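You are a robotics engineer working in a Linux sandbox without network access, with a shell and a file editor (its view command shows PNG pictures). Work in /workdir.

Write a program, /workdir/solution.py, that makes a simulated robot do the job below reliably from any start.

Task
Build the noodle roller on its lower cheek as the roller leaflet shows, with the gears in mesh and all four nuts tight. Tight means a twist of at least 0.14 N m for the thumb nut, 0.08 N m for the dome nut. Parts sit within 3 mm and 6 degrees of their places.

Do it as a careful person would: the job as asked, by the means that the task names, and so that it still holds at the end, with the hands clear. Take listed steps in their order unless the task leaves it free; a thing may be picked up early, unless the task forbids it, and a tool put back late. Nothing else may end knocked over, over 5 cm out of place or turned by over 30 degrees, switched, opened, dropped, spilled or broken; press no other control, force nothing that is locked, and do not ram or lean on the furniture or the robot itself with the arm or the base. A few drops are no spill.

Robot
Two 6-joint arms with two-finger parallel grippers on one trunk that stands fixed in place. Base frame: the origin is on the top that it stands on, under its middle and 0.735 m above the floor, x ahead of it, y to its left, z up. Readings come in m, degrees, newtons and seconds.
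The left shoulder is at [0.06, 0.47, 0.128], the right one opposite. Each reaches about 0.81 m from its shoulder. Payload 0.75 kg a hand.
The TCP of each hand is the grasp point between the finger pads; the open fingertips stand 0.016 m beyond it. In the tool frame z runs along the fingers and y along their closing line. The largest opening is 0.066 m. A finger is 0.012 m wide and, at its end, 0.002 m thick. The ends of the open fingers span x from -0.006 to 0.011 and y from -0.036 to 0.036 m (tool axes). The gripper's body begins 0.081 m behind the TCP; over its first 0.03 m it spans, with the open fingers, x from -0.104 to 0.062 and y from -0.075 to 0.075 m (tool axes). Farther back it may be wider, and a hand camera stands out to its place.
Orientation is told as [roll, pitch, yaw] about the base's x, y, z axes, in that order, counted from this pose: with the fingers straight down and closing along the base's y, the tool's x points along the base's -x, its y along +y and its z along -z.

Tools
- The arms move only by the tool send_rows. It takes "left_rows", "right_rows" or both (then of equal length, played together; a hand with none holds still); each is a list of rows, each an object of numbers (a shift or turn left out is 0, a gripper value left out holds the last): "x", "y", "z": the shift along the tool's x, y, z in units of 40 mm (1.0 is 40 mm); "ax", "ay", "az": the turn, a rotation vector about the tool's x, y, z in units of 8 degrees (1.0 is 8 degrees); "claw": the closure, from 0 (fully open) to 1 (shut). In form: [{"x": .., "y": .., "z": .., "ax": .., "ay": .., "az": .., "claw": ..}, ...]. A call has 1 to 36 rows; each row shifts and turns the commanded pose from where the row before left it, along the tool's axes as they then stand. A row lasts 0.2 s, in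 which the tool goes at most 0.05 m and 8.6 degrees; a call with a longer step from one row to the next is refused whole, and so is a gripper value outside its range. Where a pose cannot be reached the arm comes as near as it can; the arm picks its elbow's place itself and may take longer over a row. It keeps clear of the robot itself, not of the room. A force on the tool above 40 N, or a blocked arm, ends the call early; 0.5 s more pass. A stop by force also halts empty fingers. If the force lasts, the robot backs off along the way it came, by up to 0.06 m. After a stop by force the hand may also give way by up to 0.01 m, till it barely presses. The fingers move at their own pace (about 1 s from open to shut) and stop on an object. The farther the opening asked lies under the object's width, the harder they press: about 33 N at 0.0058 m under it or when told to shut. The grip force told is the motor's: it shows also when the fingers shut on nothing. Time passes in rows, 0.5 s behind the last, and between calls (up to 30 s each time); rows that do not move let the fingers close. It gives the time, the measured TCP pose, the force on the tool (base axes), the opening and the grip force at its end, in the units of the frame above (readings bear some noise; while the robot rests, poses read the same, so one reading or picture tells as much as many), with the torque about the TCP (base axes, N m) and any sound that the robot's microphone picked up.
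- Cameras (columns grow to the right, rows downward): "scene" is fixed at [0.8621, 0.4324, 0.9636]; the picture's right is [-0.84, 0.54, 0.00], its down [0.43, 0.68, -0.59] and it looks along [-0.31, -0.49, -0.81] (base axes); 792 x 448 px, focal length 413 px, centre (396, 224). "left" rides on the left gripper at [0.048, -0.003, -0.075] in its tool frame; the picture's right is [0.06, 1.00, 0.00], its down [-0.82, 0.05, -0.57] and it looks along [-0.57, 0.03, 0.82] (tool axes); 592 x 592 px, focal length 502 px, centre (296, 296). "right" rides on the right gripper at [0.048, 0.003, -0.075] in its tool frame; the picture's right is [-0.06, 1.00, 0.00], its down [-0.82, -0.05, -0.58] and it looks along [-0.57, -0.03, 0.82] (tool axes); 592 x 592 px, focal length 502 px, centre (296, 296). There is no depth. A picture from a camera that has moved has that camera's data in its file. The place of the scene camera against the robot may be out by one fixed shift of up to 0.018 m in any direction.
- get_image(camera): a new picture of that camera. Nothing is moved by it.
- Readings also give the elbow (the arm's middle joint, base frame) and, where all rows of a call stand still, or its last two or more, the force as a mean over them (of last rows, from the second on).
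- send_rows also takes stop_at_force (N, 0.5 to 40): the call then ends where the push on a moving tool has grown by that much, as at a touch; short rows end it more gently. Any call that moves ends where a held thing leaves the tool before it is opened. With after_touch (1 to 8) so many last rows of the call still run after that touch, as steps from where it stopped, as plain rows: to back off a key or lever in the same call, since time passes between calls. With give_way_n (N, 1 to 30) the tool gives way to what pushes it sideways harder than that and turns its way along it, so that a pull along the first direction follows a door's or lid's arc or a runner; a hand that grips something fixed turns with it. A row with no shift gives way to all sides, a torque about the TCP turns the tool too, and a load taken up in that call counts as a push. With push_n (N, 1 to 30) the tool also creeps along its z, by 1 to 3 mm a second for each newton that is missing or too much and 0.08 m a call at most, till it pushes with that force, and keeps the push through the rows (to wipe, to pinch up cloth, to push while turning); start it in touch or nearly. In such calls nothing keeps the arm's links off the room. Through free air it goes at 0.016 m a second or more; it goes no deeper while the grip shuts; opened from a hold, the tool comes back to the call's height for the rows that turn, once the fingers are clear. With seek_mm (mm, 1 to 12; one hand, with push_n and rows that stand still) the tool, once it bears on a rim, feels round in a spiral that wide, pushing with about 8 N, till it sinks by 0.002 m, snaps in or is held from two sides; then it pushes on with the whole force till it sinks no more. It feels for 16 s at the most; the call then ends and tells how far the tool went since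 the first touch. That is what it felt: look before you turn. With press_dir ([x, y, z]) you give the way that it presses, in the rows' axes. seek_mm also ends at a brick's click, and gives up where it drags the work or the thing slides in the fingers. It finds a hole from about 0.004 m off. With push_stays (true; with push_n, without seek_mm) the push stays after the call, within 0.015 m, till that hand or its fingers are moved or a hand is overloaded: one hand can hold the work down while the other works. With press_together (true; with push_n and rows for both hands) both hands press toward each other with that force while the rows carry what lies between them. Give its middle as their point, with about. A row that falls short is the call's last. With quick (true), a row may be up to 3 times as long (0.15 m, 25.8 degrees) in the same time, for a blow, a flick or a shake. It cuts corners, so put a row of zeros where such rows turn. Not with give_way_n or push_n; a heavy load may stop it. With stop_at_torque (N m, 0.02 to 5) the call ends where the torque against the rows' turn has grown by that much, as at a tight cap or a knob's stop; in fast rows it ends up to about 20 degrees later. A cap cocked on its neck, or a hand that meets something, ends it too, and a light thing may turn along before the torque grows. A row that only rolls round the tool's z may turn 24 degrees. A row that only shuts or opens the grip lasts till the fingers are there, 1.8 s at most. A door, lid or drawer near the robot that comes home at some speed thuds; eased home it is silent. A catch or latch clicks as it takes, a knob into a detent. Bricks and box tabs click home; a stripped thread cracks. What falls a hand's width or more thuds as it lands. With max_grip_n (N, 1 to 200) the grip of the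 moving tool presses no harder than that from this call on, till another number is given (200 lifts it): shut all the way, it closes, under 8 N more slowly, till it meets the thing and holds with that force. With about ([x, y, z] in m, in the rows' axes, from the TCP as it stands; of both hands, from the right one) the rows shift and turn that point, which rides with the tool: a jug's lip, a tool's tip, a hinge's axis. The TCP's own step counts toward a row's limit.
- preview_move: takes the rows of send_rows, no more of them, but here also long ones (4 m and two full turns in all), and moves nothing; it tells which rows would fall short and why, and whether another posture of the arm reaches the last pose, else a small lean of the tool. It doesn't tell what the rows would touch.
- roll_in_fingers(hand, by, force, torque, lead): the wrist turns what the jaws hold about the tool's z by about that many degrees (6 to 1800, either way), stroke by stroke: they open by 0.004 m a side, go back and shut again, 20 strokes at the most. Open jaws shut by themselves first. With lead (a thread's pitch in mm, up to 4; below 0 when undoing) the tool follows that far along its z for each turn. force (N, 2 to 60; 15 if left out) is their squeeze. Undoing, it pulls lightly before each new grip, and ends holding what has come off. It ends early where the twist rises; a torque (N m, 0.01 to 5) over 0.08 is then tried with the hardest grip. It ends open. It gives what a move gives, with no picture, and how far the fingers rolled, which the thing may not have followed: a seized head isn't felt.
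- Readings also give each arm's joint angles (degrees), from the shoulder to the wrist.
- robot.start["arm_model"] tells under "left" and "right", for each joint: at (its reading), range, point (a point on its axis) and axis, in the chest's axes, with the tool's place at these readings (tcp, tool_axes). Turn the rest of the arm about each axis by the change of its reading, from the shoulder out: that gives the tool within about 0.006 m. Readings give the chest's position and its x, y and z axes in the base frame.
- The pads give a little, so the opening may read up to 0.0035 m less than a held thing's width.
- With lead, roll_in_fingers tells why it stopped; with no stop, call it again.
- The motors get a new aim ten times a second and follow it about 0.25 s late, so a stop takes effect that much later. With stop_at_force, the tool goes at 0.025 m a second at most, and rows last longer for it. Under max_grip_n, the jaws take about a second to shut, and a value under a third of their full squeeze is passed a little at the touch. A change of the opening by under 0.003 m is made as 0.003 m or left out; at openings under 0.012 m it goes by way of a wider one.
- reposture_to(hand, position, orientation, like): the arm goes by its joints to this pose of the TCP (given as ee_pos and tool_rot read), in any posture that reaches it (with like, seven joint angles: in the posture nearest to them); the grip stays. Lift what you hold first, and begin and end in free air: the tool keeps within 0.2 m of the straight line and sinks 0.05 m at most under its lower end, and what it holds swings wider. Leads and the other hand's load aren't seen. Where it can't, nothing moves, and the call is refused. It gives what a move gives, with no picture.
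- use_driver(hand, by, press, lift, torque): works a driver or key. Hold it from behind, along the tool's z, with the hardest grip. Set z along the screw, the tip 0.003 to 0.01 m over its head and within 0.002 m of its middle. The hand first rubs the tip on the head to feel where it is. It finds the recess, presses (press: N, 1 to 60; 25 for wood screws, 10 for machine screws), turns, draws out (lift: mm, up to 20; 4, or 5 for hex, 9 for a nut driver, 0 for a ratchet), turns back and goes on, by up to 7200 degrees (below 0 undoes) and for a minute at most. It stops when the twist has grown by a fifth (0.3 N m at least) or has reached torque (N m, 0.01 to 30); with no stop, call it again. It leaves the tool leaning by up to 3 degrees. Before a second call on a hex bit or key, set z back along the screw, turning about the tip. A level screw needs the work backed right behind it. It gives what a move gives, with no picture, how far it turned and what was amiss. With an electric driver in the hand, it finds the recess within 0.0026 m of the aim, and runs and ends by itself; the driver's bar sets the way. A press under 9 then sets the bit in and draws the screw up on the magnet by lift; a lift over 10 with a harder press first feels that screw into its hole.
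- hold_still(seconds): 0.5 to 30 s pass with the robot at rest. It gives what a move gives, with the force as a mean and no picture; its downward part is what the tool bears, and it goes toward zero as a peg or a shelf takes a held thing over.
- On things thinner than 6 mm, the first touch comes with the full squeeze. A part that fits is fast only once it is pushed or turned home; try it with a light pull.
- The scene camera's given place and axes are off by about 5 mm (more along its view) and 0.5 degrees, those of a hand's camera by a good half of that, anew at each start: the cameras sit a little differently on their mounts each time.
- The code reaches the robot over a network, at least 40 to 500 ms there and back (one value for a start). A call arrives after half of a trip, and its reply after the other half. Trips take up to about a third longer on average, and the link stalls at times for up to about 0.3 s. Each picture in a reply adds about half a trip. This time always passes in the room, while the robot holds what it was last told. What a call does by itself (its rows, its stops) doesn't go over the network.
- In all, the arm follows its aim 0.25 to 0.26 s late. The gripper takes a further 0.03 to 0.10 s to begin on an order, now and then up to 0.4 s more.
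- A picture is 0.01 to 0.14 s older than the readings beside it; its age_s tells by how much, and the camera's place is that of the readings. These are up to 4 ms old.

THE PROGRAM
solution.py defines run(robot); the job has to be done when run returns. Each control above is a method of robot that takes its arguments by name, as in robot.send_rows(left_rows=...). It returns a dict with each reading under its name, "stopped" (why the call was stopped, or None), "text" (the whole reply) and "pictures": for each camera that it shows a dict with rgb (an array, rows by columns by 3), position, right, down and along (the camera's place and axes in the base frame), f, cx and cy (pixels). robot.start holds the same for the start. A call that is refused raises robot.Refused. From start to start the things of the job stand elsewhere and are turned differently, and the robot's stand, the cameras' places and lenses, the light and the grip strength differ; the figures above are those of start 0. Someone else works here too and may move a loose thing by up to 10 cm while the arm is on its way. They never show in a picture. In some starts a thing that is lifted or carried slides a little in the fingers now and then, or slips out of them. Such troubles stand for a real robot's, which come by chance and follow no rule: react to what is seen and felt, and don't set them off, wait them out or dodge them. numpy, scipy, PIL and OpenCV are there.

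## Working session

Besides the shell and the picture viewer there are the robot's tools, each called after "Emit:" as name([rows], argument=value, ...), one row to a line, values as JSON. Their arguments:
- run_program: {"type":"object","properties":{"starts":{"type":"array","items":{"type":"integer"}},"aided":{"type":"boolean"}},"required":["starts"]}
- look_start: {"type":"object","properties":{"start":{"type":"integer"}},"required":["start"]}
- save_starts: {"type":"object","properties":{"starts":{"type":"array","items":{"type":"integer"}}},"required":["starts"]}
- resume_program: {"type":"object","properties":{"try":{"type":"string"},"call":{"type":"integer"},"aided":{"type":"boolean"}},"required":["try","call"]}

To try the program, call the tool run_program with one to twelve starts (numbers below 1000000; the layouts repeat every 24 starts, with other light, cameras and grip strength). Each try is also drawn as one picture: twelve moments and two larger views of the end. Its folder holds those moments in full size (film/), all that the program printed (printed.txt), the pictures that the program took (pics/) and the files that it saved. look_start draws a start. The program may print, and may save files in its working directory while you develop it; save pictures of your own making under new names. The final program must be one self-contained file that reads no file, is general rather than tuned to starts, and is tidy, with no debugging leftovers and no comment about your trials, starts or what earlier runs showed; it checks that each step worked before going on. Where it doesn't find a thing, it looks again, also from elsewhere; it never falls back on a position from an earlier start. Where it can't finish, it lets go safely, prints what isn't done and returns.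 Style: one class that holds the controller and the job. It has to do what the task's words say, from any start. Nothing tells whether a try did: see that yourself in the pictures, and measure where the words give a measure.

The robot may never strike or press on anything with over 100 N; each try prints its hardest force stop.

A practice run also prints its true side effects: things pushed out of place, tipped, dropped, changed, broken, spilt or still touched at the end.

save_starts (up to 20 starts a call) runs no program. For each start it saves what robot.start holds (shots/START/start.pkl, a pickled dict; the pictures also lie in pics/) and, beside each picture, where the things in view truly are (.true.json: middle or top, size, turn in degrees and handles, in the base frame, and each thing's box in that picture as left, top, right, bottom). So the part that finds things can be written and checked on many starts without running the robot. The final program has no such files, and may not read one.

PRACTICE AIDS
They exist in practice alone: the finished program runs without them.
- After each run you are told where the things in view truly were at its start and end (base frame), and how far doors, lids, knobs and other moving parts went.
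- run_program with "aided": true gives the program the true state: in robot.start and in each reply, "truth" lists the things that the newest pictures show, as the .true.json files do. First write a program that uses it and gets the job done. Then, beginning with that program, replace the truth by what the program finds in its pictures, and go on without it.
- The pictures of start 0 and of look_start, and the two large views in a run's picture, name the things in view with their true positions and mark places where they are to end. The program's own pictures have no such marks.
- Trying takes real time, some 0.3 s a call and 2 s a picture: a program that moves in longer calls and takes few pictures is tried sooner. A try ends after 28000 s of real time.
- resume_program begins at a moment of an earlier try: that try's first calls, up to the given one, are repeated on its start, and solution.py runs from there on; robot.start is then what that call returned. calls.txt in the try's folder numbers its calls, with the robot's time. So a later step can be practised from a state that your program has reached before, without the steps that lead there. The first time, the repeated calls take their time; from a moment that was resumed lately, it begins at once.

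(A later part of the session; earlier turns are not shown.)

```bash
cd /workdir && cat src/f_planning.py src/g_handling.py
```

```text
    # ------------------------------------------------------------ choosing grips

    def misgiving(self, tools):
        """What it costs to try attitudes of the hand again that have led to mishaps in this step."""
        return sum(4.0 * ((tools[..., :3, :3] * failed[:3, :3]).sum((-1, -2)) > 2.85) for failed in self.failures[1:])

    def stance(self, arm, tools, opening, solids, rise):
        """Joint angles for tool poses that the hand has to leave straight upward, and what speaks against each."""
        joints, raised = self.solve(arm, tools), self.solve(arm, shift(z=rise) @ tools)
        margin = np.minimum(self.margin(arm, joints), self.margin(arm, raised))
        slope, upward = np.abs(tools[:, 2, 1]), tools[:, 2, 2]
        lowest = (tools[:, 2, :3] @ HAND_CORNERS.T).min(1) + tools[:, 2, 3]
        cost = 25 / (np.abs(margin) + 3) + 12 * slope + 4 * (1 + upward) + self.misgiving(tools)
        cost[(margin < 0) | (slope > 0.5) | (upward > 0.1) | (lowest < 2 * MM)] = np.inf
        return Record(arm=arm, joints=joints, cost=cost, opening=opening, solids=solids, crowding={})

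    def crowding(self, stance, index):
        """What the things around add to the cost of one of a stance's poses."""
        if index not in stance.crowding:
            hand = stance.arm, stance.joints[index], stance.solids, stance.opening
            room = self.room(*hand, caution=3.5)
            free = room > 0 or (room > -0.012 and self.room(*hand, caution=0.5) > 0)
            stance.crowding[index] = -0.5 * min(room, 0) / MM if free else np.inf
        return stance.crowding[index]

    def easiest(self, stance, bound=np.inf):
        """The cost and the number of a stance's best pose; the number is None if no cost is under the bound."""
        best = None
        for index in np.argsort(stance.cost):
            if stance.cost[index] >= bound:
                break
            if stance.cost[index] + self.crowding(stance, index) < bound:
                bound, best = stance.cost[index] + stance.crowding[index], index
        return bound, best

    def grips(self, arm, part, site, pose, rise):
        """The stance for a site's grips, with the part in a pose."""
        key = arm.hand, id(site), pose.tobytes()
        if key not in self.stances:
            solids = self.solids(part) + solids_at(pose, part.shape.solids)
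            self.stances[key] = self.stance(arm, pose @ site.tools, site.width + JAW_PLAY, solids, rise)
        return self.stances[key]

    def transfer(self, part, start, goal=None, bound=np.inf):
        """The best way to bring a part to a pose, or else to its seat, in one grip; None if none is under the bound."""
        end, rise = (self.seat_pose(part), part.seat.depth + HOVER) if goal is None else (goal, LIFT)
        keyed = goal is None or part.shape.period == 360
        turns, plan = np.arange(0, 360, keyed * part.shape.period or 10), None
        for site, arm in product(GRIP_SITES[part.kind], self.arms.values()):
            take = self.grips(arm, part, site, start, LIFT)
            costs = take.cost + site.cost + site.blindness * (goal is None)
            first = np.flatnonzero(costs < bound)
            if not len(first):
                continue
            put = self.grips(arm, part, site, end, rise)
            first, turn = grid(first, turns)
            last = (first + turn * len(AZIMUTHS) // 360) % len(AZIMUTHS)
            costs = costs[first] + put.cost[last] + abs(take.joints[first] - put.joints[last])[:, 5] / 80
            for k in np.argsort(costs):
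                if costs[k] >= bound:
                    break
                known = costs[k] + put.crowding.get(last[k], 0)
                if known < bound and known + self.crowding(take, first[k]) < bound:
                    cost = costs[k] + take.crowding[first[k]] + self.crowding(put, last[k])
                    if cost < bound:
                        bound, plan = cost, Record(cost=cost, part=part, arm=arm, site=site, tool=site.tools[first[k]],
                                                   turn=spin("z", turn[k]), goal=goal)
        return plan

    def free_spots(self, part):
        """Roomy places on the board: one handy for each arm, and one for both."""
        x, y = grid(np.arange(-0.03, 0.205, 0.01), np.arange(-0.33, 0.335, 0.01))
        spots, cramped = np.c_[x, y, np.full_like(x, BOARD_TOP)], 0
        things = [solid for solid in self.solids(part) if solid is not self.fixtures[0]]
        for height, wanted, weight in ((0.005, part.shape.radius + 0.03, 10), (0.11, 0.095, 2)):
            room = np.min([distances(spots + (0, 0, height), solid) for solid in things], axis=0)
            cramped += weight * np.maximum(wanted - room, 0)
        far = [abs(norm((spots - placed(arm.base, arm.shoulder))[:, :2]) - 0.45) for arm in self.arms.values()]
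        return spots[np.unique([(cramped + strain).argmin() for strain in (*far, np.maximum(*far))])]

    def resting_places(self, part):
        """Poses in which the part can be set down, each with the upright pose at the same place."""
        own = [shift(*np.array(place) * MM) for kind, place in KIT_PLACES if kind == part.kind and kind != "sleeve"]
        places = [(pose, pose) for pose in own]
        for spot in self.free_spots(part):
            poses = [resting(part.shape, attitude, spot) for attitude in RESTS[part.kind]]
            places += [(pose, (own + poses)[0]) for pose in poses]
        return sorted(places, key=lambda place: tilt_of(place[0]) > 45)

    def choose(self, seat):
        """The next move toward filling a seat: straight there, or to where the part can be gripped better."""
        self.stances, best = {}, Record(cost=90.0, part=None)
        parts = [part for part in self.parts if part.kind == seat.kind and part.home is None]
        for part in parts:
            part.seat, part.turn = seat, np.eye(4)
            part.mate = min(self.fitted(seat.mate), key=lambda mate: norm((mate.home - seat.pose)[:3, 3]))
            best = self.transfer(part, part.pose, None, best.cost) or best
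        for part in parts:
            for goal, upright in self.resting_places(part) if best.cost > REGRIP_COST + 5 else []:
                lying = int(tilt_of(goal) > 45)
                allowed = best.cost - REGRIP_COST * (1 + lying)
                first = self.transfer(part, part.pose, goal, allowed - 2)
                for end, more in [(None, 0)] + lying * [(upright, 2 * REGRIP_COST)] if first else []:
                    second = self.transfer(part, goal, end, allowed - first.cost - more)
                    if second:
                        first.cost += second.cost + more + best.cost - allowed
                        best = first
                        break
        if best.part is None:
            raise Trouble(f"no {seat.kind} is found within reach")
        return best

    # ------------------------------------------------------------ choosing how to turn nuts

    def over_nut(self, nut, attitude, height, bite):
        """The tool pose whose axis goes through a nut at this height, with the fingertips a bite past its top."""
        middle = placed(self.seat_pose(nut), (0, 0, height + THREADS[nut.kind].top - 4.5 * MM))
        return shift(*middle) @ attitude @ shift(z=bite + 4.5 * MM * attitude[..., 2, 2] - FINGERTIP[2])

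    def stroke(self, nut, stance, height, solids, firm=False):
        """The best stroke for a nut at this height: a tool pose, and the angles between which it can turn clockwise.

        A light stroke rolls the wrist; a firm one swings the whole hand round the nut's own axis.
        """
        def leeway(angles):
            swung = about(self.seat_pose(nut)[:3, 3], spin("z", -angles)) @ tool
            tools, reached = swung if firm else tool @ spin("z", angles), None
            for angle, joints, slope in zip(angles, self.solve(arm, tools), np.abs(tools[:, 2, 1])):
                if (slope > min(0.3, (2 * bite - 7 * MM) / width) or self.margin(arm, joints) < 0
                        or self.room(arm, joints + SAG, solids, width + JAW_PLAY, caution=0.5) < 0):
                    break
                reached = angle
            return reached

        arm, width = stance.arm, THREADS[nut.kind].width
        turns, best = np.arange(0, 25, 3) if firm else np.arange(0, 330, 4), Record(worth=0, length=0)
        for bite in BITES:
            if best.length < (48 if firm else 300):
                tool = self.over_nut(nut, stance.attitude, height, bite) @ shift(-2.5 * MM * firm)
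                first, last = leeway(-turns) or 0, leeway(turns) or 0
                worth = (last - first) * (bite + 10 * MM)
                if worth > best.worth:
                    best = Record(worth=worth, tool=tool, first=first, last=last, length=last - first)
        return best

    def upright_attitudes(self, nut):
        """For each arm and several directions, the least lean at which it reaches the nut; the least come first."""
        found, leans = [], np.arange(0, 50)
        for arm, swing in product(self.arms.values(), (0, -15, 15, -30, 30, -50, 50)):
            attitudes = leaning(heading(nut.pose[:3, 3] - placed(arm.base, arm.shoulder)) + swing, leans)
            tools = self.over_nut(nut, attitudes, 0, 8 * MM) @ spin("z", 180)
            elbow = self.solve(arm, tools)[:, 2] - max(arm.offsets[2], 0)
            raised = self.solve(arm, shift(z=8 * MM) @ tools @ shift(z=-HOVER))
            for index in np.flatnonzero((elbow > np.where(leans < 10, 55, 34)) & (self.margin(arm, raised) > 0))[:1]:
                found.append((leans[index] + abs(swing) / 50, arm, attitudes[index]))
        return sorted(found, key=lambda entry: entry[0])

    def knob_hold(self, arm, tool):
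        """The other hand's best grip on the crank's knob while this one rolls in a pose; or None."""
        (crank,) = self.fitted("crank")
        solids = self.solids() + solids_at(tool, ROLLING_HAND) + self.body(arm, self.solve(arm, tool))[-1:]
        holds = self.stance(self.other(arm), crank.pose @ KNOB.tools, KNOB.width + JAW_PLAY, solids, LIFT)
        cost, index = self.easiest(holds)
        return None if index is None else Record(cost=cost, tool=KNOB.tools[index], joints=holds.joints[index])

    def nut_stance(self, nut):
        """How a hand best stands over a nut, and for the dome nut how the other one holds the crank meanwhile."""
        best = Record(cost=np.inf)
        for cost, arm, attitude in self.upright_attitudes(nut):
            solids, hold = self.solids(nut), None
            if nut.kind == "dome nut" and cost + 6 < best.cost:
                hold = self.knob_hold(arm, self.over_nut(nut, attitude, 0, 8 * MM))
                cost += hold.cost if hold else np.inf
                solids += self.body(self.other(arm), hold.joints, KNOB.width + JAW_PLAY) if hold else []
            for roll in (180, 0, 135, 225, 90, 270, 45, 315):
                stance = Record(arm=arm, attitude=attitude @ spin("z", roll), hold=hold, rise=MM, drags=[0.09] * 3)
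                if cost + 6 < best.cost and abs(stance.attitude[2, 1]) < 0.15:
                    light, firm = (self.stroke(nut, stance, 0, solids, firm).worth for firm in (False, True))
                    stance.cost = cost + 20 / light + 2 / firm + self.misgiving(stance.attitude) if light * firm else np.inf
                    best = min(best, stance, key=lambda option: option.cost)
        if best.cost == np.inf:
            raise Trouble(f"there is no room to turn the {nut.kind}")
        return best

    # ------------------------------------------------------------ handling parts

    def refit(self, part, pose, views, spread, pivot=None):
        """A part's pose fitted to the views, and the share seen of it; where that is small, wider guesses are tried."""
        def fitted(guess):
            for sharpness, reaches in ((1.6, (6, 5, 4, 3)), (4, (4, 3, 2, 2))):
                close = closeups(views, placed(guess, part.shape.middle), part.shape.radius + 5 * MM, sharpness)
                guess = fit_shape(part.shape, guess, close, spread, reaches, solids, pivot)
            return guess, agreement(part.shape, guess, close, solids)

        solids, pivot = self.solids(part), shift(*placed(pose, part.shape.middle)) if pivot is None else pivot
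        fits = [fitted(pose)]
        if fits[0][1] < part.least_share + 0.12:
            changes = np.random.default_rng(0).normal(size=(30, 6)) * spread * np.repeat([np.radians(3), 3 * MM], 3)
            wider = (fitted(pivot @ twist(change) @ inverse(pivot) @ pose) for change in changes)
            fits += [fit for fit in wider if fit[1] > max(fits[0][1] + 0.1, part.least_share)]
        return max(fits, key=lambda fit: fit[1])

    def play(self, arm, part):
        """The freedom of a part between a hand's fingers, or just let go by them."""
        ahead, axis = unit(np.cross(self.tool(arm)[:3, 1], part.pose[:3, 2])), part.pose[:3, 2]
        pivot = frame(np.c_[ahead, np.cross(axis, ahead), axis], placed(part.pose, part.site.centre))
        yaw = 4 if part.shape.period else 0.01
        return pivot, [0.5, 2, yaw, 2, 0.4, 1.5] if part.holder else [1.5, 1.5, yaw, 1, 1, 3]

    def check_grip(self, arm, view):
        """Sees how the part lies in the fingers; tells whether it is seen there."""
        part, tool = arm.held, self.tool(arm)
        part.pose = tool @ part.grip
        pivot, spread = self.play(arm, part)
        seen, share = self.refit(part, part.pose, [view], spread, pivot)
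        LOG('grip', part.kind, DIFF(pivot, seen, part.pose), '%.2f' % share, arm.width)
        part.pose, part.grip = seen, inverse(tool) @ seen
        return share > part.least_share

    def pick(self, plan):
        arm, part, width = plan.arm, plan.part, plan.site.width
        self.make_way(arm, part.pose @ plan.tool)
        grasp = self.solve(arm, part.pose @ plan.tool)
        opening = next((width + play for play in (0.018, 0.012) if self.room(arm, grasp, self.solids(), width + play) > 0),
                       width + JAW_PLAY)
        self.jaws(arm, opening, max_grip_n=200)
        self.travel(arm, self.solve(arm, shift(z=LIFT) @ part.pose @ plan.tool))
        self.glide(arm, shift(z=LIFT - 8 * MM) @ part.pose @ plan.tool)
        yaw = 3 if part.shape.period or 5 < tilt_of(part.pose) < 175 else 0.01
        seen, share = self.refit(part, part.pose, [self.snapshot(arm)], [0.01, 0.01, yaw, 2, 2, 0.1])
        LOG('pick', part.kind, plan.arm.hand, 'L%d' % ((180 - tilt_of(plan.tool)) * np.sign(plan.tool[2, 0])), 'c%d' % plan.cost, 'stage' if plan.goal is not None else '', (seen - part.pose)[:3, 3] * 1e3, '%.2f' % share)
        if share < part.least_share:
            raise Trouble(f"the {part.kind} is not where it was")
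        part.pose, part.site, part.turn = seen, plan.site, plan.turn
        self.grasp(arm, part, plan.tool)
        tool = self.tool(arm)
        self.glide(arm, shift(z=LIFT) @ tool, 5 * MM)
        if (self.tool(arm) - tool)[2, 3] < LIFT / 4:
            self.glide(arm, tool, push=0)
            self.release(arm)
            raise Trouble(f"the {part.kind} is stuck")
        if not self.check_grip(arm, self.snapshot(arm)):
            raise Trouble(f"the {part.kind} is not seen in the fingers")

    def grasp(self, arm, part, tool):
        """Comes down to a tool pose given in the part's frame, and shuts the fingers there."""
        self.glide(arm, shift(z=3 * MM) @ part.pose @ tool)
        self.settle(arm, shift(z=0.7 * MM) @ part.pose @ tool)
        self.jaws(arm, 0)
        if not -3.2 * MM < arm.width - part.site.width < 2 * MM:
            raise Trouble(f"the fingers missed the {part.kind}")
        off = placed(inverse(self.tool(arm)) @ part.pose, part.site.centre) - placed(inverse(tool), part.site.centre)
        part.grip = shift(*off * (1, 0, 1)) @ inverse(tool)
        arm.held, part.holder = part, arm

    def release(self, arm):
        """Lets go of the part and rises from it."""
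        part = arm.held
        self.glide(arm, self.tool(arm), push=0)
        part.pose = self.tool(arm) @ part.grip
        self.jaws(arm, part.site.width + JAW_PLAY)
        arm.held = part.holder = None
        self.glide(arm, shift(z=LIFT) @ self.tool(arm))

    def set_down(self, arm, goal):
        """Puts the held part down on the bench and sees how it has come to rest."""
        part, tool = arm.held, goal @ inverse(arm.held.grip)
        self.make_way(arm, tool)
        self.travel(arm, self.solve(arm, shift(z=LIFT) @ tool))
        self.check_grip(arm, self.snapshot(arm))
        if "roller" in part.kind and tilt_of(goal) < 1:
            tool = goal @ inverse(part.grip)
        lowest = [placed(pose, part.shape.points)[:, 2].min() for pose in (goal, tool @ part.grip)]
        tool = shift(z=lowest[0] - lowest[1]) @ tool
        self.glide(arm, shift(z=4 * MM) @ tool)
        self.glide(arm, tool, 2 * MM, push=1.5)
        self.release(arm)
        self.refind(part)

    def put_aside(self, arm):
        """Sets the held part down wherever its present grip allows."""
        part = arm.held
        turns = spin("z", np.arange(0, 360, 360 if part.shape.period == 360 else 15))
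        goals = np.vstack([goal @ turns for goal, _ in self.resting_places(part)])
        stance = self.stance(arm, goals @ inverse(part.grip), part.site.width + JAW_PLAY, self.solids(), LIFT)
        stance.cost += REGRIP_COST * 2 * (tilt_of(goals) > 45)
        _, index = self.easiest(stance)
        if index is None:
            raise Trouble(f"there is no place to put the {part.kind} down")
        self.set_down(arm, goals[index])

    # ------------------------------------------------------------ assembling

    def fitted(self, kind=None):
        return [part for part in self.parts if part.home is not None and kind in (None, part.kind)]

    def inspect(self, arm, part):
        """Fits the assembly, which may have slid in its nest, and a part at it to the pictures of both hands.

        All ends up as this arm sees it; the other camera gets a motion of its own. Returns the share seen of the part.
        """
        views = [self.snapshot(arm), self.snapshot(self.other(arm))]
        members = [member for member in self.fitted() if member is not part]
        self.assembly = shift(*self.assembly[:2, 3]) @ spin("z", yaw_of(self.assembly))
        if part.holder:
            self.check_grip(arm, views[0])
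        middle = self.assembly @ shift(*ASSEMBLY_MIDDLE)
        freedoms = [self.play(arm, part), (middle, [0.3, 0.3, 1, 1.5, 1.5, 0.7]), (middle, [0.3, 0.3, 0.3, 1, 1, 1])]
        views[1].movers, movers = [2], [[0]]
        LOG(quiet=(P0 := part.pose, V0 := views[1].pose))
        for member in members:
            member.pose, turning = self.assembly @ member.home, member.kind in TURNING
            movers.append([1])
            if turning or member is part.mate:
                movers[-1] = [len(freedoms), 1]
                freedoms.append((member.pose, [0.25, 0.25, 5 if turning else 0.01, 0.2, 0.2, 0.1]))
        for sharpness, reaches in ((1, (6, 5, 4, 3)), (4, (4, 3, 2, 2))):
            close = closeups(views, placed(part.pose, part.shape.middle), 0.2, sharpness)
            bodies = [(body.shape, body.pose, numbers) for body, numbers in zip([part] + members, movers)]
            motions = fit_bodies(bodies, freedoms, close, reaches, self.solids(part, *members))
            for body, numbers in zip([part] + members, movers):
                body.pose = moved(body.pose, motions, numbers)
            self.assembly = motions[1] @ self.assembly
            for view in views + close:
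                view.pose = inverse(moved(np.eye(4), motions, view.movers)) @ view.pose
        for member in members:
            member.home = member.home @ spin("z", yaw_of(inverse(self.assembly @ member.home) @ member.pose))
        if part.holder:
            part.grip = inverse(self.tool(arm)) @ part.pose
        share = agreement(part.shape, part.pose, close, self.solids(part))
        LOG('see', DIFF(freedoms[0][0], part.pose, P0), '%.2f' % share, 'A', DIFF(middle, self.assembly, np.eye(4)), 'O', DIFF(middle, views[1].pose, V0)[3:], 'M', (part.mate.pose @ inverse(self.assembly @ part.mate.home) @ part.pose - part.pose)[:2, 3] * 1e3)
        return share

    @staticmethod
    def seat_pose(part):
        """Where the part is to end, going by how its mate stands now."""
        pose = part.mate.pose @ inverse(part.mate.home) @ part.seat.pose @ part.turn
        return pose @ spin("z", wrapped(yaw_of(part.mate.pose) - yaw_of(pose), 90) if part.kind in KEYED else 0)

    def height(self, arm, goal):
        return (self.tool(arm) @ arm.held.grip - goal)[2, 3]

    def lower(self, arm, goal, stride, push=0, sway=0):
        """Takes the held part a stride down toward its goal, swaying it round with the wrist; returns its height."""
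        tool, point, height = goal @ inverse(arm.held.grip), arm.held.grip[:3, 3], self.height(arm, goal)
        count = 13 if sway else 2 + int(stride / (6 * MM))
        heights = np.linspace(height, max(height - stride, -MM), count + 1)[1:]
        path = np.array(self.line(arm, shift(z=heights) @ tool, point))
        phase = np.arange(count) * 2 * np.pi / 5
        circle_round = np.c_[np.cos(phase), np.sin(phase)] * sway * np.sqrt(np.sin(np.linspace(0.3, np.pi, count)).clip(0))[:, None]
        path[:, 3:5] += circle_round @ np.linalg.pinv(jacobian(arm, path[0], point)[3:5, 3:5]).T
        self.follow(arm, path, push=push)
        LOG(' low %.0f %d %.1f' % (stride * 1e3, push, sway * 1e3), (self.tool(arm) @ arm.held.grip - goal)[:3, 3] * 1e3)
        return self.height(arm, goal)

    def hover(self, arm):
        """Brings the held part just over its mate, looking until both stay as they were seen."""
        part = arm.held
        for _ in range(4):
            tool = self.seat_pose(part) @ inverse(part.grip)
            self.glide(arm, shift(z=part.seat.depth + 9 * MM) @ tool, point=part.grip[:3, 3])
            if self.inspect(arm, part) < part.least_share - 0.05:
                raise Trouble(f"the {part.kind} is not seen in the fingers")
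            distance, angle = gap(tool, self.seat_pose(part) @ inverse(part.grip))
            if distance < 3 * MM and angle < 3:
                break
        joints = self.solve(arm, self.seat_pose(part) @ inverse(part.grip))
        if self.margin(arm, joints) < -6 or self.room(arm, joints, self.solids(), arm.width, caution=0) < -4 * MM:
            raise Trouble(f"the {part.kind} has shifted too far in the fingers")
        self.settle(arm, shift(z=part.seat.depth + 3 * MM) @ self.seat_pose(part) @ inverse(part.grip), part.grip[:3, 3])

    def sink(self, arm, goal, until, hardest):
        """Lowers the part to a height, pushing harder and swaying where it sticks; tells whether it got there."""
        part, height, push = arm.held, self.height(arm, goal), 0
        while height > until and push <= hardest:
            stride = 30 * MM if part.kind == "sleeve" and height < part.seat.depth - 10 * MM else 8 * MM
            before, height = height, self.lower(arm, goal, *((2 * MM, push, 1.3 * MM) if push else (stride,)))
            push = 0 if before - height > (2 * MM if push else 0.6 * stride) else 2 * push or 2
        return height <= until

    def mesh(self, arm):
        """Turns the second gear, and its roller with it, until its teeth drop between those of the first."""
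        gear, (first,) = arm.held, self.fitted("gear")
        if not self.sink(arm, self.seat_pose(gear), 19 * MM, 16):
            return
        for trial in (0, 0, 4, -4, 8, -8):
            self.inspect(arm, gear)
            phase = yaw_of(first.home) + yaw_of(inverse(self.assembly) @ gear.pose)
            turn = spin("z", yaw_of(inverse(self.seat_pose(gear)) @ gear.pose) + wrapped(15 - phase, 30) + trial)
            LOG('mesh', phase, yaw_of(turn))
            gear.mate.home, gear.mate.pose = gear.mate.home @ turn, gear.mate.pose @ turn
            self.glide(arm, shift(z=13 * MM) @ self.seat_pose(gear) @ inverse(gear.grip), point=gear.grip[:3, 3], push=0)
            if self.sink(arm, self.seat_pose(gear), 7 * MM, 4):
                return

    def insert(self, arm):
        """Puts the held part into its seat; a nut goes as far as the start of its thread."""
        part, depth = arm.held, arm.held.seat.depth
        way = shift(z=np.linspace(depth + HOVER, 0, 4)) @ self.seat_pose(part) @ inverse(part.grip)
        self.make_way(arm, *way)
        self.travel(arm, self.solve(arm, way[0]))
        for _ in range(5):
            self.hover(arm)
            if self.sink(arm, self.seat_pose(part), depth - 3 * MM, 4):
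                break
        else:
            raise Trouble(f"the {part.kind} does not enter")
        if part.kind == "gear" and self.fitted("gear"):
            self.mesh(arm)
        home = depth - 3 * MM if part.kind in THREADS else 1.5 * MM
        for hardest in (8, 16, 16):
            if not arm.held:
                self.grasp(arm, part, inverse(part.grip))
            self.sink(arm, self.seat_pose(part), home, hardest)
            self.release(arm)
            share = self.inspect(arm, part)
            off = (part.pose - self.seat_pose(part))[:3, 3]
            LOG('seated', part.kind, off * 1e3, 'yaw %.1f' % yaw_of(inverse(self.seat_pose(part)) @ part.pose))
            if share < 0.35 or norm(off[:2]) > 3 * MM:
                break
            if norm(off[:2]) < 2 * MM and off[2] < home:
                part.home = part.seat.pose @ spin("z", yaw_of(inverse(self.assembly @ part.seat.pose) @ part.pose))
                part.home = shift(z=off[2] * (part.kind in THREADS)) @ part.home
                return
        raise Trouble(f"the {part.kind} does not go home")
```

```bash
cd /workdir && cat src/h_nuts.py src/i_job.py exp/full.py dev/hooks.py dev/build.sh
```

```text
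    # ------------------------------------------------------------ screwing

    def wrist_torque(self, arm):
        """How hard the wrist is turning clockwise."""
        return -forward(arm, arm.told)[:3, 2] @ self.reply[f"{arm.hand}_torque"]

    def nut_height(self, arm, nut):
        """Sees how far above its seat the nut stands."""
        nut.pose = shift(z=(nut.home - nut.seat.pose)[2, 3]) @ self.seat_pose(nut)
        share = self.inspect(arm, nut)
        off = (nut.pose - self.seat_pose(nut))[:3, 3]
        LOG('height', off * 1e3, 'was %.1f' % ((nut.home - nut.seat.pose)[2, 3] * 1e3))
        if share < 0.3 or norm(off[:2]) > 3 * MM:
            raise Trouble(f"the {nut.kind} is not seen on its thread")
        nut.home = shift(z=max(off[2], 0)) @ nut.seat.pose
        return max(off[2], 0)

    def begin_stroke(self, nut, stance, height, firm=False):
        """Brings the open jaws round the nut, ready for a stroke, and returns that stroke."""
        arm = stance.arm
        stroke = self.stroke(nut, stance, height, self.obstacles(arm, nut), firm)
        if not stroke.length:
            raise Trouble(f"there is no room to turn the {nut.kind}")
        swung_back = about(self.seat_pose(nut)[:3, 3], spin("z", -stroke.first))
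        start = (swung_back if firm else shift(z=-stance.rise)) @ stroke.tool
        self.glide(arm, start, 16 * MM)
        self.settle(arm, start)
        LOG('stroke', stroke.first, stroke.last, 'bite %.1f' % (stroke.worth / stroke.length * 1e3 - 10), 'q3 %d' % arm.told[2], 'rise %.1f' % (stance.rise * 1e3))
        return stroke

    def run_down(self, nut, stance, height):
        """Turns the nut some way down with a light grip; tells whether it should be on its seat by now.

        The jaws shut only a little below its width, so they cannot shove it if they lose it.
        """
        arm, thread, target = stance.arm, THREADS[nut.kind], max(height - 2.5 * MM, MM) * (height > 1.7 * MM)
        stroke = self.begin_stroke(nut, stance, target)
        aim = self.aim_for(arm, self.solve(arm, shift(z=-stance.rise) @ stroke.tool))
        gain, last, rises = -stance.attitude[2, 2] * thread.pitch / 360, 0, []
        while height > target and len(rises) < 10:
            to_go = (height - target) / gain
            share = min(1, max(90, to_go + (30 if target else -140)) / stroke.length)
            back, (first, last) = last, share * np.array([stroke.first, stroke.last])
            self.send(arm, [thread.width + JAW_PLAY, *aim @ spin("z", np.linspace(back, first, 3)[bool(rises):]),
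                            thread.width - 3.5 * MM, *aim @ spin("z", np.linspace(first, last, 3)[1:])], max_grip_n=8)
            rises.append((self.tool(arm) - stroke.tool)[2, 3])
            LOG(' roll %d' % (last - first), 'T%d' % (1e3 * self.wrist_torque(arm)), 'w%.1f' % (arm.width * 1e3), self.reply[arm.hand + '_grip_force'], (self.tool(arm) - stroke.tool)[:3, 3] * 1e3)
            if arm.width < thread.width - 2.3 * MM:
                break
            height -= gain * (last - first)
            nut.home = shift(z=max(height, 0)) @ nut.seat.pose
            stance.drags.append(self.wrist_torque(arm))
            if abs(sum(rises[-2:])) > 6 * MM:
                break
        stance.rise = np.clip(stance.rise + sum(rises) / (len(rises) + 2), -2 * MM, 3 * MM)
        self.send(arm, [thread.width + JAW_PLAY, *aim @ spin("z", [last / 2, 0])], max_grip_n=200)
        return height <= 0

    def tighten(self, nut, stance):
        """Twists the nut with the hardest grip until the fingers slip on it; tells whether it is tight by then."""
        arm, thread = stance.arm, THREADS[nut.kind]
        for _ in range(4):
            stroke, turned, twists = self.begin_stroke(nut, stance, 0, firm=True), 0, []
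            self.jaws(arm, thread.width - JAW_PLAY)
            centre = placed(inverse(self.tool(arm)) @ self.seat_pose(nut), (0, 0, thread.top - 4.5 * MM))
            while len(twists) < 5 and (twists or turned < stroke.length) and arm.width > thread.width - 3 * MM:
                step = 2.5 if twists else min(10, stroke.length - turned)
                swing = about(placed(self.tool(arm), centre), spin("z", -step))
                self.glide(arm, swing @ self.tool(arm), 14 * MM, centre, push=0)
                twist_now = (self.wrist_torque(arm) - np.median(stance.drags)) / -stance.attitude[2, 2]
                LOG(' twist %d' % (twist_now * 1e3), 'w%.1f' % (arm.width * 1e3), (placed(self.tool(arm), centre) - placed(self.seat_pose(nut), (0, 0, thread.top - 4.5 * MM))) * 1e3)
                twists = twists + [twist_now] if np.mean(twists + [twist_now]) > 0.7 * thread.twist else []
                turned += step
            self.jaws(arm, thread.width + JAW_PLAY)
            if len(twists) == 5 and np.mean(twists[1:]) > 1.1 * thread.twist:
                return True
            if turned < stroke.length:
                break
        return False

    def hold_knob(self, arm, hold, nut):
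        """Takes the crank's knob, so that the roller cannot turn along with the dome nut."""
        (crank,) = self.fitted("crank")
        self.make_way(arm, crank.pose @ hold.tool)
        self.jaws(arm, KNOB.width + JAW_PLAY)
        self.travel(arm, self.solve(arm, shift(z=LIFT) @ crank.pose @ hold.tool))
        self.nut_height(arm, nut)
        self.glide(arm, shift(z=3 * MM) @ crank.pose @ hold.tool)
        self.settle(arm, crank.pose @ hold.tool)
        self.jaws(arm, 0, max_grip_n=12)
        if abs(arm.width - KNOB.width) > 3 * MM:
            raise Trouble("the fingers missed the crank's knob")
        self.glide(arm, self.tool(arm), push=0)

    def leave_knob(self, arm, nut):
        """Swings the crank by its knob to where the leaflet shows it, and lets go."""
        (crank,) = self.fitted("crank")
        for _ in range(4):
            off = np.clip(wrapped(yaw_of(crank.seat.pose) - yaw_of(crank.home)), -20, 20)
            knobs = (crank.pose @ spin("z", [0, off]) @ shift(*KNOB.centre))[:, :3, 3]
            tool = shift(*(knobs[1] - knobs[0])[:2]) @ self.tool(arm)
            joints = self.solve(arm, tool)
            LOG('crank off %.1f' % off, self.margin(arm, joints), self.room(arm, joints, self.obstacles(arm, crank), arm.width, caution=0))
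            if (abs(off) < 2.5 or self.margin(arm, joints) < -3
                    or self.room(arm, joints, self.obstacles(arm, crank), arm.width, caution=0) < 0):
                break
            self.glide(arm, tool, 3 * MM, push=0)
            for part in self.fitted():
                if part.kind in TURNING:
                    part.home = part.home @ spin("z", off * np.sign(part.home[1, 3]))
            self.nut_height(self.other(arm), nut)
        self.jaws(arm, KNOB.width + JAW_PLAY, max_grip_n=200)

    def screw(self, nut):
        """Runs a nut down its thread and tightens it."""
        stance = self.nut_stance(nut)
        arm, height = stance.arm, (nut.home - nut.seat.pose)[2, 3]
        tool = self.over_nut(nut, stance.attitude, height, 8 * MM)
        LOG('screw', arm.hand, '%d' % (180 - tilt_of(tool)), 'c%d' % stance.cost)
        if stance.hold:
            self.hold_knob(self.other(arm), stance.hold, nut)
        else:
            self.make_way(arm, *tool @ spin("z", (-135, -45, 45, 135)))
        self.jaws(arm, THREADS[nut.kind].width + JAW_PLAY, max_grip_n=200)
        self.travel(arm, self.solve(arm, tool @ shift(z=-HOVER)))
        heights, seated = [self.nut_height(arm, nut)], False
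        while not (seated and heights[-1] < MM and self.tighten(nut, stance)):
            if len(heights) > 6 and min(heights[-6:]) > min(heights[:-6]) - 0.3 * MM:
                raise Trouble(f"the {nut.kind} does not come tight")
            seated = self.run_down(nut, stance, heights[-1])
            heights.append(self.nut_height(arm, nut))
        self.glide(arm, tool @ shift(z=-HOVER))
        if self.nut_height(arm, nut) > 1.5 * MM:
            raise Trouble(f"the {nut.kind} has jammed above its seat")
        nut.home = nut.seat.pose
        if stance.hold:
            self.leave_knob(self.other(arm), nut)

    # ------------------------------------------------------------ the sequence

    def recover(self):
        """After a mishap: frees both hands, and sees where the part in work has got to."""
        for arm in self.arms.values():
            part = arm.held
            if part:
                self.jaws(arm, 0)
                part.pose = self.tool(arm) @ part.grip
                if arm.width < 2 * MM:
                    arm.held = part.holder = None
            elif self.reply[f"{arm.hand}_grip_force"] > 2:
                self.jaws(arm, arm.width + JAW_PLAY)
            if not arm.in_step:
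                arm.aim = shift(z=8 * MM) @ arm.aim
                self.synchronise(arm)
        part, self.in_work = self.in_work, None
        for arm in self.arms.values():
            if arm.held:
                return self.put_aside(arm)
        if part and part.home is None:
            self.refind(part)

    def fill(self, seat):
        """Carries out one step of the leaflet, trying anew after a mishap."""
        mishaps, part = 0, None
        for _ in range(12):
            try:
                if part is None or part.home is None:
                    if not any(known.kind == seat.kind and known.home is None for known in self.parts):
                        self.search_bench(mishaps + 1)
                    plan = self.choose(seat)
                    part = self.in_work = plan.part
                    self.pick(plan)
                    if plan.goal is not None:
                        self.set_down(plan.arm, plan.goal @ plan.turn)
                        continue
                    self.insert(plan.arm)
                if seat.kind in THREADS:
                    LOG(quiet=CHECK(self, 'screw'))
                    self.in_work = part
                    self.screw(part)
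                return
            except (Trouble, self.robot.Refused) as trouble:
                LOG('TROUBLE', trouble)
                mishaps += 1
                if mishaps > MISHAPS:
                    raise
                self.recover()
        raise Trouble(f"the {seat.kind} cannot be brought to its seat")

    def withdraw(self):
        """Lets go of everything and takes both hands away."""
        for step in (self.recover, *[lambda arm=arm: self.park(arm) for arm in self.arms.values()] * 2):
            try:
                step()
            except (Trouble, self.robot.Refused) as trouble:
                LOG('TROUBLE', trouble)
                continue

    def run(self):
        left_to_do = list(SEATS)
        try:
            self.find_bench()
            for arm in self.arms.values():
                self.survey(arm)
            self.detect(self.views)
            while left_to_do:
                self.fill(left_to_do[0])
                left_to_do.pop(0)
        except (Trouble, self.robot.Refused) as trouble:
            print(f"Stopped, as {trouble}. Not fitted: {', '.join(seat.kind for seat in left_to_do)}.")
        self.withdraw()


def run(robot):
    RollerBuilder(robot).run()
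MISHAPS = 2
def LIMIT(nut): return .25 if nut.kind == 'dome nut' else .8 if nut.seat is SEATS[12] or nut.seat.pose[1, 3] < -.01 else .4
RES = {}
def run(robot):
    try:
        if START in RES: job = RESUME(robot, RES[START])
        else:
            job = RollerBuilder(Spy(robot)); job.find_bench()
            for arm in job.arms.values(): job.survey(arm)
            job.detect(job.views); LOG(job.missing())
        for p in job.fitted():
            if p.kind in THREADS and not hasattr(p, 'tight'): job.in_work = p; job.screw(p)
        for st in SEATS[len(job.fitted()) - 4:]:
            CHECK(job, st.kind); job.fill(st)
        LOG('DONE')
    except Exception: LOG(_tb.format_exc())
    CHECK(job, 'end'); job.in_work = None; job.withdraw()


# ======== DEV HOOKS ========
import pickle as _pk, time as _time, traceback as _tb, os as _os
np.set_printoptions(linewidth=220, suppress=True, precision=2)
cv2.setNumThreads(1)
_LOG = open('log.txt', 'w', buffering=1)
class Spy:
    def __init__(s, robot, n=0):
        s.r, s.start, s.Refused, s.n, s.f, s.clock, s.truth = robot, robot.start, robot.Refused, n, open('calls.pk', 'wb'), 0, robot.start.get('truth')
        global SPY; SPY = s
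        _pk.dump(('start', {}, {a: b for a, b in robot.start.items() if a != 'pictures'}), s.f)
    def __getattr__(s, name):
        def call(**k):
            o = getattr(s.r, name)(**k); s.n += 1; s.clock = o.get('clock', s.clock)
            if 'truth' in o and name == 'get_image': s.truth = o['truth']
            _pk.dump((name, k, {a: b for a, b in o.items() if a != 'pictures'}), s.f); s.f.flush()
            odd = [l for l in o['text'].split('\n') if not l.startswith(('stops so far', 'hardest press', 'clock', 'left_', 'right_', 'chest', 'left joints', 'right joints'))]
            if name != 'get_image' and (odd or o['stopped']): LOG('  !!', name, odd or o['stopped'])
            return o
        return call
def LOG(*a): print(f'[{SPY.n} {SPY.clock:.0f}s]', *a, file=_LOG)
def _keep(view, name, **more):
    cv2.imwrite(name + '.jpg', view.rgb[..., ::-1], [cv2.IMWRITE_JPEG_QUALITY, 97, cv2.IMWRITE_JPEG_SAMPLING_FACTOR, cv2.IMWRITE_JPEG_SAMPLING_FACTOR_444])
    view.name = _os.path.abspath(name)
    _pk.dump({**{k: v for k, v in vars(view).items() if k not in ('rgb', 'free')}, 'free': cv2.imencode('.png', view.free)[1], 'truth': SPY.truth, **more}, open(name + '.pk', 'wb'))
_snapshot = RollerBuilder.snapshot
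def _snap(self, arm):
    view = _snapshot(self, arm)
    _os.makedirs('v', exist_ok=True)
    light = Record(**{**vars(view), 'arm': Record(**{**vars(arm), 'held': None, 'sightings': None})})
    _keep(light, f'v/{SPY.n:04d}', parts=[{k: v for k, v in vars(p).items() if k not in ('shape', 'holder', 'seat', 'mate', 'site')} | {'held': bool(p.holder)} for p in self.parts], fixtures=self.fixtures[len(FIXTURES):], base=self.base)
    view.name = light.name
    return view
RollerBuilder.snapshot = _snap

def CHECK(job, name):
    r = job.robot; job.robot = None; job.stances = {}; V = job.views, job.scene
    if name != 'surveyed': job.views, job.scene = [], None
    job.reply = {a: b for a, b in job.reply.items() if a != 'pictures'}
    class P(_pk.Pickler):
        def persistent_id(s, o):
            for k, sh in SHAPES.items():
                if o is sh: return ('shape', k)
            if isinstance(o, Record) and hasattr(o, 'blindness'): return ('site', *next((k, i) for k, l in GRIP_SITES.items() for i, s in enumerate(l) if s is o))
            if isinstance(o, np.ndarray) and o.dtype == np.uint8 and o.size > 1e5:
                return ('img', cv2.imencode('.jpg' if o.ndim == 3 else '.png', o, [cv2.IMWRITE_JPEG_QUALITY, 97, cv2.IMWRITE_JPEG_SAMPLING_FACTOR, cv2.IMWRITE_JPEG_SAMPLING_FACTOR_444] if o.ndim == 3 else [])[1].tobytes())
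    with open(f'state_{SPY.n}.pk', 'wb') as f: P(f).dump(vars(job))
    job.robot = r; job.views, job.scene = V; LOG('CHECK', name)
def RESUME(robot, path):
    class U(_pk.Unpickler):
        def persistent_load(s, i): return SHAPES[i[1]] if i[0] == 'shape' else GRIP_SITES[i[1]][i[2]] if i[0] == 'site' else cv2.imdecode(np.frombuffer(i[1], np.uint8), -1)
    job = RollerBuilder.__new__(RollerBuilder); vars(job).update(U(open('/workdir/runs/' + path + '.pk', 'rb')).load())
    job.robot = Spy(robot, int(path.rsplit('_', 1)[1])); old = [a.told for a in job.arms.values()]
    if 'left_ee_pos' in robot.start: job.read(robot.start)
    LOG('resumed', np.array([a.told for a in job.arms.values()]) - old)
    return job
_log0 = LOG
def LOG(*a, quiet=None):
    if a: _log0(*a)
def DIFF(pivot, a, b): return untwist(inverse(pivot) @ a @ inverse(b) @ pivot) * np.repeat([57.3, 1e3], 3)
START = int(_os.getcwd().rsplit('start', 1)[1]) if 'start' in _os.getcwd() else -1
#!/bin/bash
# build.sh [experiment.py]  -> solution.py (without argument: the final file, LOG lines stripped)
cd /workdir
if [ -n "$1" ]; then cat src/*.py dev/hooks.py "$1" > solution.py; else cat src/*.py | grep -v '^ *LOG(' > solution.py; fi
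python3 -m py_compile solution.py && wc -l solution.py
```

```bash
cd /workdir && cat tmp/smoke.py dev/fake.py tmp/nl.py dev/lib.py dev/lg dev/rl
```

```text
# whole job offline with a fake arm and no vision
exec(open('/workdir/dev/fake.py').read())
import traceback
MISHAPS=0;CHECK=lambda *a:0;LIMIT=lambda n:-1
LOG=lambda *a,**k:0
for s in map(int,sys.argv[1:]):
    job=layout(s);fake(job);t=time.time();job.robot.Refused=KeyError;job.reply=dict(job.reply);job.rows=0
    for a in job.arms.values(): a.aim=forward(a,a.told)
    s0=job.send
    def send(arm,aims,**k):
        job.rows+=len(aims)+4;m=joint_margin(backward(arm,aims)).min()
        if m<-3: print('   margin',m,job.in_work.kind,[f.name for f in traceback.extract_stack()[-5:-2]],backward(arm,aims)[joint_margin(backward(arm,aims)).argmin()])
        s0(arm,aims);arm.aim=aims[-1]
    job.send=send
    job.snapshot=lambda a:Record();job.refit=lambda p,pose,*a:(pose,.8);job.synchronise=lambda a:0
    def jaws(arm,w,**k): arm.width=w or (.016 if k.get('max_grip_n')==12 else job.in_work.site.width);job.rows+=8
    job.jaws=jaws
    def inspect(arm,p):
        if p.holder: p.pose=job.tool(arm)@p.grip
        else: p.pose=shift(z=(.005 if p.home is None else (p.home-p.seat.pose)[2,3])*(p.kind in THREADS))@job.seat_pose(p)
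        for m in job.fitted(): m.pose=m.home
        return .8
    job.inspect=inspect
    def roll(arm,angle,opening=None,**o):
        job.rows+=8+abs(angle-SIDE[arm.hand]*arm.told[5])/24;arm.told=np.r_[arm.told[:5],SIDE[arm.hand]*angle]
        if opening is not None: arm.width=opening or job.in_work.site.width
        return 'stop_at_torque' in o and (job.in_work.home-job.in_work.seat.pose)[2,3]<1e-6
    job.roll=roll
    r0=job.route
    def route(arm,goal):
        try: return r0(arm,goal)
        except Trouble:
            ends=np.array([job.joints(arm),goal]);free=job.passage(arm,ends)
            load=placed(arm.held.grip,arm.held.shape.points) if arm.held else np.zeros((0,3))
            for e in ends:
                print('end',arm.hand,e,(arm.base@forward(arm,e))[:3,3]*1e3,(arm.base@forward(arm,e))[:3,2],'exits',len(job.exits(arm,e)),'margin',job.margin(arm,e),'room',job.room(arm,e,job.solids(),arm.width,load)*1e3,job.room(arm,e,job.body(job.other(arm)),arm.width,load)*1e3)
                for h in job.solve(arm,shift(z=np.arange(1,2)*.01)@arm.base@forward(arm,e)): print('    ',h,'%.1f %.1f %.1f'%(job.margin(arm,h),job.room(arm,h,job.solids(),arm.width,load)*1e3,job.room(arm,h,job.body(job.other(arm)),arm.width,load)*1e3),free(e,h))
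            raise
    if 'V' in os.environ: job.route=route
    try:
        for st in SEATS: job.fill(st)
        job.in_work=None;job.withdraw();r=[np.abs(job.joints(a)-PARKED)[:3].max()<6 for a in job.arms.values()]
    except Exception as e: r=(st.kind,repr(e),[f'{f.name}:{f.lineno}' for f in traceback.extract_tb(e.__traceback__)])
    print(s,r,'calls',job.n,'sim %.0fs cpu %.0fs'%(job.rows*.2,time.time()-t),flush=True)
exec(open('/workdir/dev/lib.py').read())
rng=np.random.default_rng(0)
def fake(job):
    job.n=0
    for a in job.arms.values(): a.tb=rng.uniform(.75,1.3,6);a.b0=rng.normal(0,[.08,.2,.2,.07,.1,.07]);a.told=PARKED.copy();a.in_step=True;a.friction=np.zeros((6,2));a.doubt=FRICTION_DOUBT
    def send(arm,aims,**k):
        job.n+=1;N=twist(np.r_[rng.normal(0,np.radians(.15),3),rng.normal(0,.0004,3)])
        for A in aims:
            c=backward(arm,A@N);g=jacobian(arm,c,(0,0,-.1))[5];c=c-LEAD-LEAD_PER_LEVER*g-arm.b0;b=arm.tb*(DEAD_BAND-BAND_PER_LEVER*g);arm.told=np.clip(arm.told,c-b,c+b)
    job.send=send
exec(open('/workdir/dev/lib.py').read())
def nuts(s):
    job=layout(s)
    for st in SEATS:
        p=next((p for p in job.parts if p.kind==st.kind and p.home is None),None)
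        if p is None: job.add(st.kind,st.pose);p=job.parts[-1]
        p.seat,p.turn=st,np.eye(4);p.mate=min(job.fitted(st.mate), key=lambda mate: norm((mate.home - st.pose)[:3, 3]));p.pose=p.home=st.pose
        if st.kind in THREADS: yield job,p
import glob,pickle,json,sys,time,os
_t=''.join(open(_f).read() for _f in sorted(glob.glob('/workdir/src/*.py')));open('/workdir/tmp/all.py','w').write(_t);exec(compile(_t,'/workdir/tmp/all.py','exec'))
np.set_printoptions(linewidth=200,suppress=True,precision=2)
def dots(im,px,col=(255,0,0),sc=1,o=(0,0),r=10):
    for u in px: cv2.circle(im,tuple((((u-o+.5)*sc-.5)*16).astype(int).tolist()),r,col,-1,16,4)
def mont(ims,cols,out='/workdir/tmp/a.jpg'):
    H=max(i.shape[0] for i in ims);W=max(i.shape[1] for i in ims);g=np.zeros((-(-len(ims)//cols)*H,cols*W,3),np.uint8)
    for k,i in enumerate(ims): g[k//cols*H:k//cols*H+i.shape[0],k%cols*W:k%cols*W+i.shape[1]]=i
    cv2.imwrite(out,g)
def label(im,t,y=12): cv2.putText(im,t,(2,y),0,.4,(0,0,0),3);cv2.putText(im,t,(2,y),0,.4,(0,255,255),1);return im
def truth(s):
    th=json.load(open(f'/workdir/shots/{s%24}/pics/000_scene.true.json'))['things'];T={t['name']:t for t in th}
    uc=np.array(T['upper cheek']['centre']);d=uc-T['short roller']['centre'];B=spin('z',heading(d)-heading(np.array([-3.5,555])));o=uc-placed(B,[.061,.2645,0])
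    return shift(o[0],o[1])@B,th
def loadview(n):
    n=n.rsplit('.',1)[0] if n.endswith(('.pk','.jpg')) else n
    v=Record(**pickle.load(open(n+'.pk','rb')));v.rgb=cv2.imread(n+'.jpg')[...,::-1].copy();v.free=cv2.imdecode(v.free,0);v.name=n;v.movers=[];v.blockers=getattr(v,"blockers",[]);return v
def calls(run):
    f=open(run+'/calls.pk','rb');L=[]
    while True:
        try: L.append(pickle.load(f))
        except Exception: return L
def bgr(v): return v.rgb[...,::-1].copy()
def overlay(v,items,im=None,col=(255,0,0),sc=1,o=(0,0),r=9):
    im=bgr(v) if im is None else im
    for e,p in items: dots(im,outline_in(v,SHAPES[e].edges if isinstance(e,str) else e,p).pixels,col,sc,o,r)
    return im
def LOG(*a,quiet=None):
    if a: print(*a)
def DIFF(pivot, a, b): return untwist(inverse(pivot) @ a @ inverse(b) @ pivot) * np.repeat([57.3, 1e3], 3)
def offline(run,relocate=True,upto=None):
    L=calls(run);st=dict(L[0][2]);s=int(run.rsplit('start',1)[1])
    V=[loadview(f) for f in sorted(glob.glob(run+'/v/*.pk'))[:upto]]
    st['pictures']={h:dict(right=[1,0,0],down=[0,1,0],along=[0,0,1],position=[0,0,0]) for h in HANDS}
    job=RollerBuilder(Record(start=st));job.base=V[0].base;job.fixtures+=V[0].fixtures;job.truth=st.get('truth');job.leaflet=V[0].fixtures[0]
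    for k,p in KIT_PLACES: job.add(k,shift(*np.array(p)*MM))
    for v in V:
        a=job.arms[v.arm.hand];v.saved=v.arm
        for k in('offsets','base','mount','first_mount'):
            if hasattr(v.arm,k): setattr(a,k,getattr(v.arm,k))
        v.arm=a
    job.views=V
    for v in V: v.pose=v.arm.base@forward(v.arm,v.told+v.arm.offsets)@v.arm.mount
    if relocate:
        if '/009_' in run or '/010_' in run:
            S=pickle.load(open(f'/workdir/shots/{s}/start.pkl','rb'));j0=RollerBuilder(Record(start=S))
            for h,a in job.arms.items():
                ms=np.array([locate_mount(v,j0.arms[h].mount) for v in V[:28] if v.arm is a]);a.first_mount=np.median(ms,0);a.mdev=norm(ms[:,:3,3]-a.first_mount[:3,3])*1e3
            for v in V: job.sight(v,1.5)
            for a in job.arms.values(): job.calibrate(a)
        for v in V: job.sight(v,.5)
        for a in job.arms.values(): job.calibrate(a);a.misfit=norm(job.misfit[:-12].reshape(-1,6))
    return job

def cached(run):
    f=run+'/cache.pk'
    if not os.path.exists(f):
        job=offline(run);pickle.dump(({h:{k:getattr(a,k) for k in('offsets','base','mount','first_mount')} for h,a in job.arms.items()},[v.pose for v in job.views]),open(f,'wb'));return job
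    job=offline(run,False);A,P=pickle.load(open(f,'rb'))
    for h in A: vars(job.arms[h]).update(A[h])
    for v,p in zip(job.views,P): v.pose=p
    return job
def trueK(job,th=None):
    T=[t for t in job.truth if t['name'] in('upper cheek','short roller','long roller')];P=np.array([t['centre'][:2] for t in T])
    Q=np.array([{'u':(61,265),'s':(60,-290),'l':(60,-210)}[t['name'][0]] for t in T])*MM
    p,q=(P-P.mean(0))@[1,1j],(Q-Q.mean(0))@[1,1j]
    return shift(*Q.mean(0))@spin('z',np.angle((q*p.conj()).sum(),deg=True))@shift(*-P.mean(0))
def crop(v,p,r,size=220,items=(),gamma=1):
    c=project(v,p);R=r*v.focal/norm(p-v.pose[:3,3]);sc=size/2/R;o=c-R
    im=cv2.warpAffine(bgr(v),np.array([[sc,0,(.5-o[0])*sc-.5],[0,sc,(.5-o[1])*sc-.5]]),(size,size),flags=cv2.INTER_CUBIC)
    im=(255*(im/255)**gamma).astype(np.uint8)
    return overlay(v,items,im,(0,0,255),sc,o,6)
def leads(r):
    "per call: (hand, told before, told after, cmd, previous row cmd)"
    L=calls(r);job=offline(r,False,1);X=[]
    for name,k,o in L[1:]:
        if name=='get_image': continue
        b={h:a.told for h,a in job.arms.items()};job.read(o)
        for h,a in job.arms.items():
            if name=='reposture_to' and k['hand']==h: a.aim=frame(Rotation.from_euler('xyz',k['orientation'],degrees=True).as_matrix()*(-1,1,-1),k['position']);a.ok=1
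            for w in k.get(h+'_rows',[]): p=a.aim;a.aim=a.aim@twist(np.r_[np.radians([8*w.get(n,0) for n in('ax','ay','az')]),[.04*w.get(n,0) for n in 'xyz']])
            if 'x' in k.get(h+'_rows',[{}])[0] and hasattr(a,'ok'): X.append(Record(h=h,q0=b[h],q=a.told,c=backward(a,a.aim),c0=backward(a,p),n=len(k[h+'_rows']),g=jacobian(a,a.told,(0,0,-.1))[5],a=a))
    return X
def state(path):
    class U(pickle.Unpickler):
        def persistent_load(s, i): return SHAPES[i[1]] if i[0] == 'shape' else GRIP_SITES[i[1]][i[2]] if i[0] == 'site' else cv2.imdecode(np.frombuffer(i[1], np.uint8), -1)
    if 'state' not in path: path=max(glob.glob(f'/workdir/runs/{path}/state_*.pk'),key=lambda f:int(f[:-3].rsplit('_',1)[1]))[14:-3]
    job = RollerBuilder.__new__(RollerBuilder); vars(job).update(U(open('/workdir/runs/' + path + '.pk', 'rb')).load());return job
def layout(s):
    D=pickle.load(open(f'/workdir/lay/{s}.pk','rb'));job=RollerBuilder(Record(start=pickle.load(open(f'/workdir/shots/{s}/start.pkl','rb'))))
    for h,a in job.arms.items(): vars(a).update(D['arms'][h]);a.told=PARKED.copy()
    for k,p in D['parts']: job.add(k,p)
    job.leaflet,job.base=D['leaflet'],D['base'];job.fixtures.append(job.leaflet)
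    for a in job.arms.values(): a.posts=[job.viewpoint(a,ASSEMBLY_MIDDLE,-SIDE[a.hand]*w,62,d) for w,d in POSTS]
    return job
#!/bin/bash
sed -E 's/ +/ /g; s/\[ /[/g; s/ \]/]/g; s/(\] [01]\.[0-9][0-9]) /\1_/; s/([0-9]\.[0-9])[0-9]([] ,])/\1\2/g; s/-0\.0?([] ])/0\1/g; s/\b0\.0?([] ])/0\1/g; s/\b0\./\./g; s/^\[([0-9]+) ([0-9]+)s\]/\1/' /workdir/runs/$1/log.txt | grep -vE "CHECK|detect" | cut -c1-${2:-150}
#!/bin/bash
# rl RUN a b : compact roll log
dev/lg $1 100 | awk -v a=$2 -v b=$3 '$1>=a && $1<=b' | grep -v " see " | sed -E 's/roll //; s/!! send_rows .*\): the (.{12}).*/!!\1/; s/^[0-9]+ (-?[0-9]+ T)/\1/; s/lag/l/' | tr '\n' '|' | head -c ${4:-3500}; echo
```

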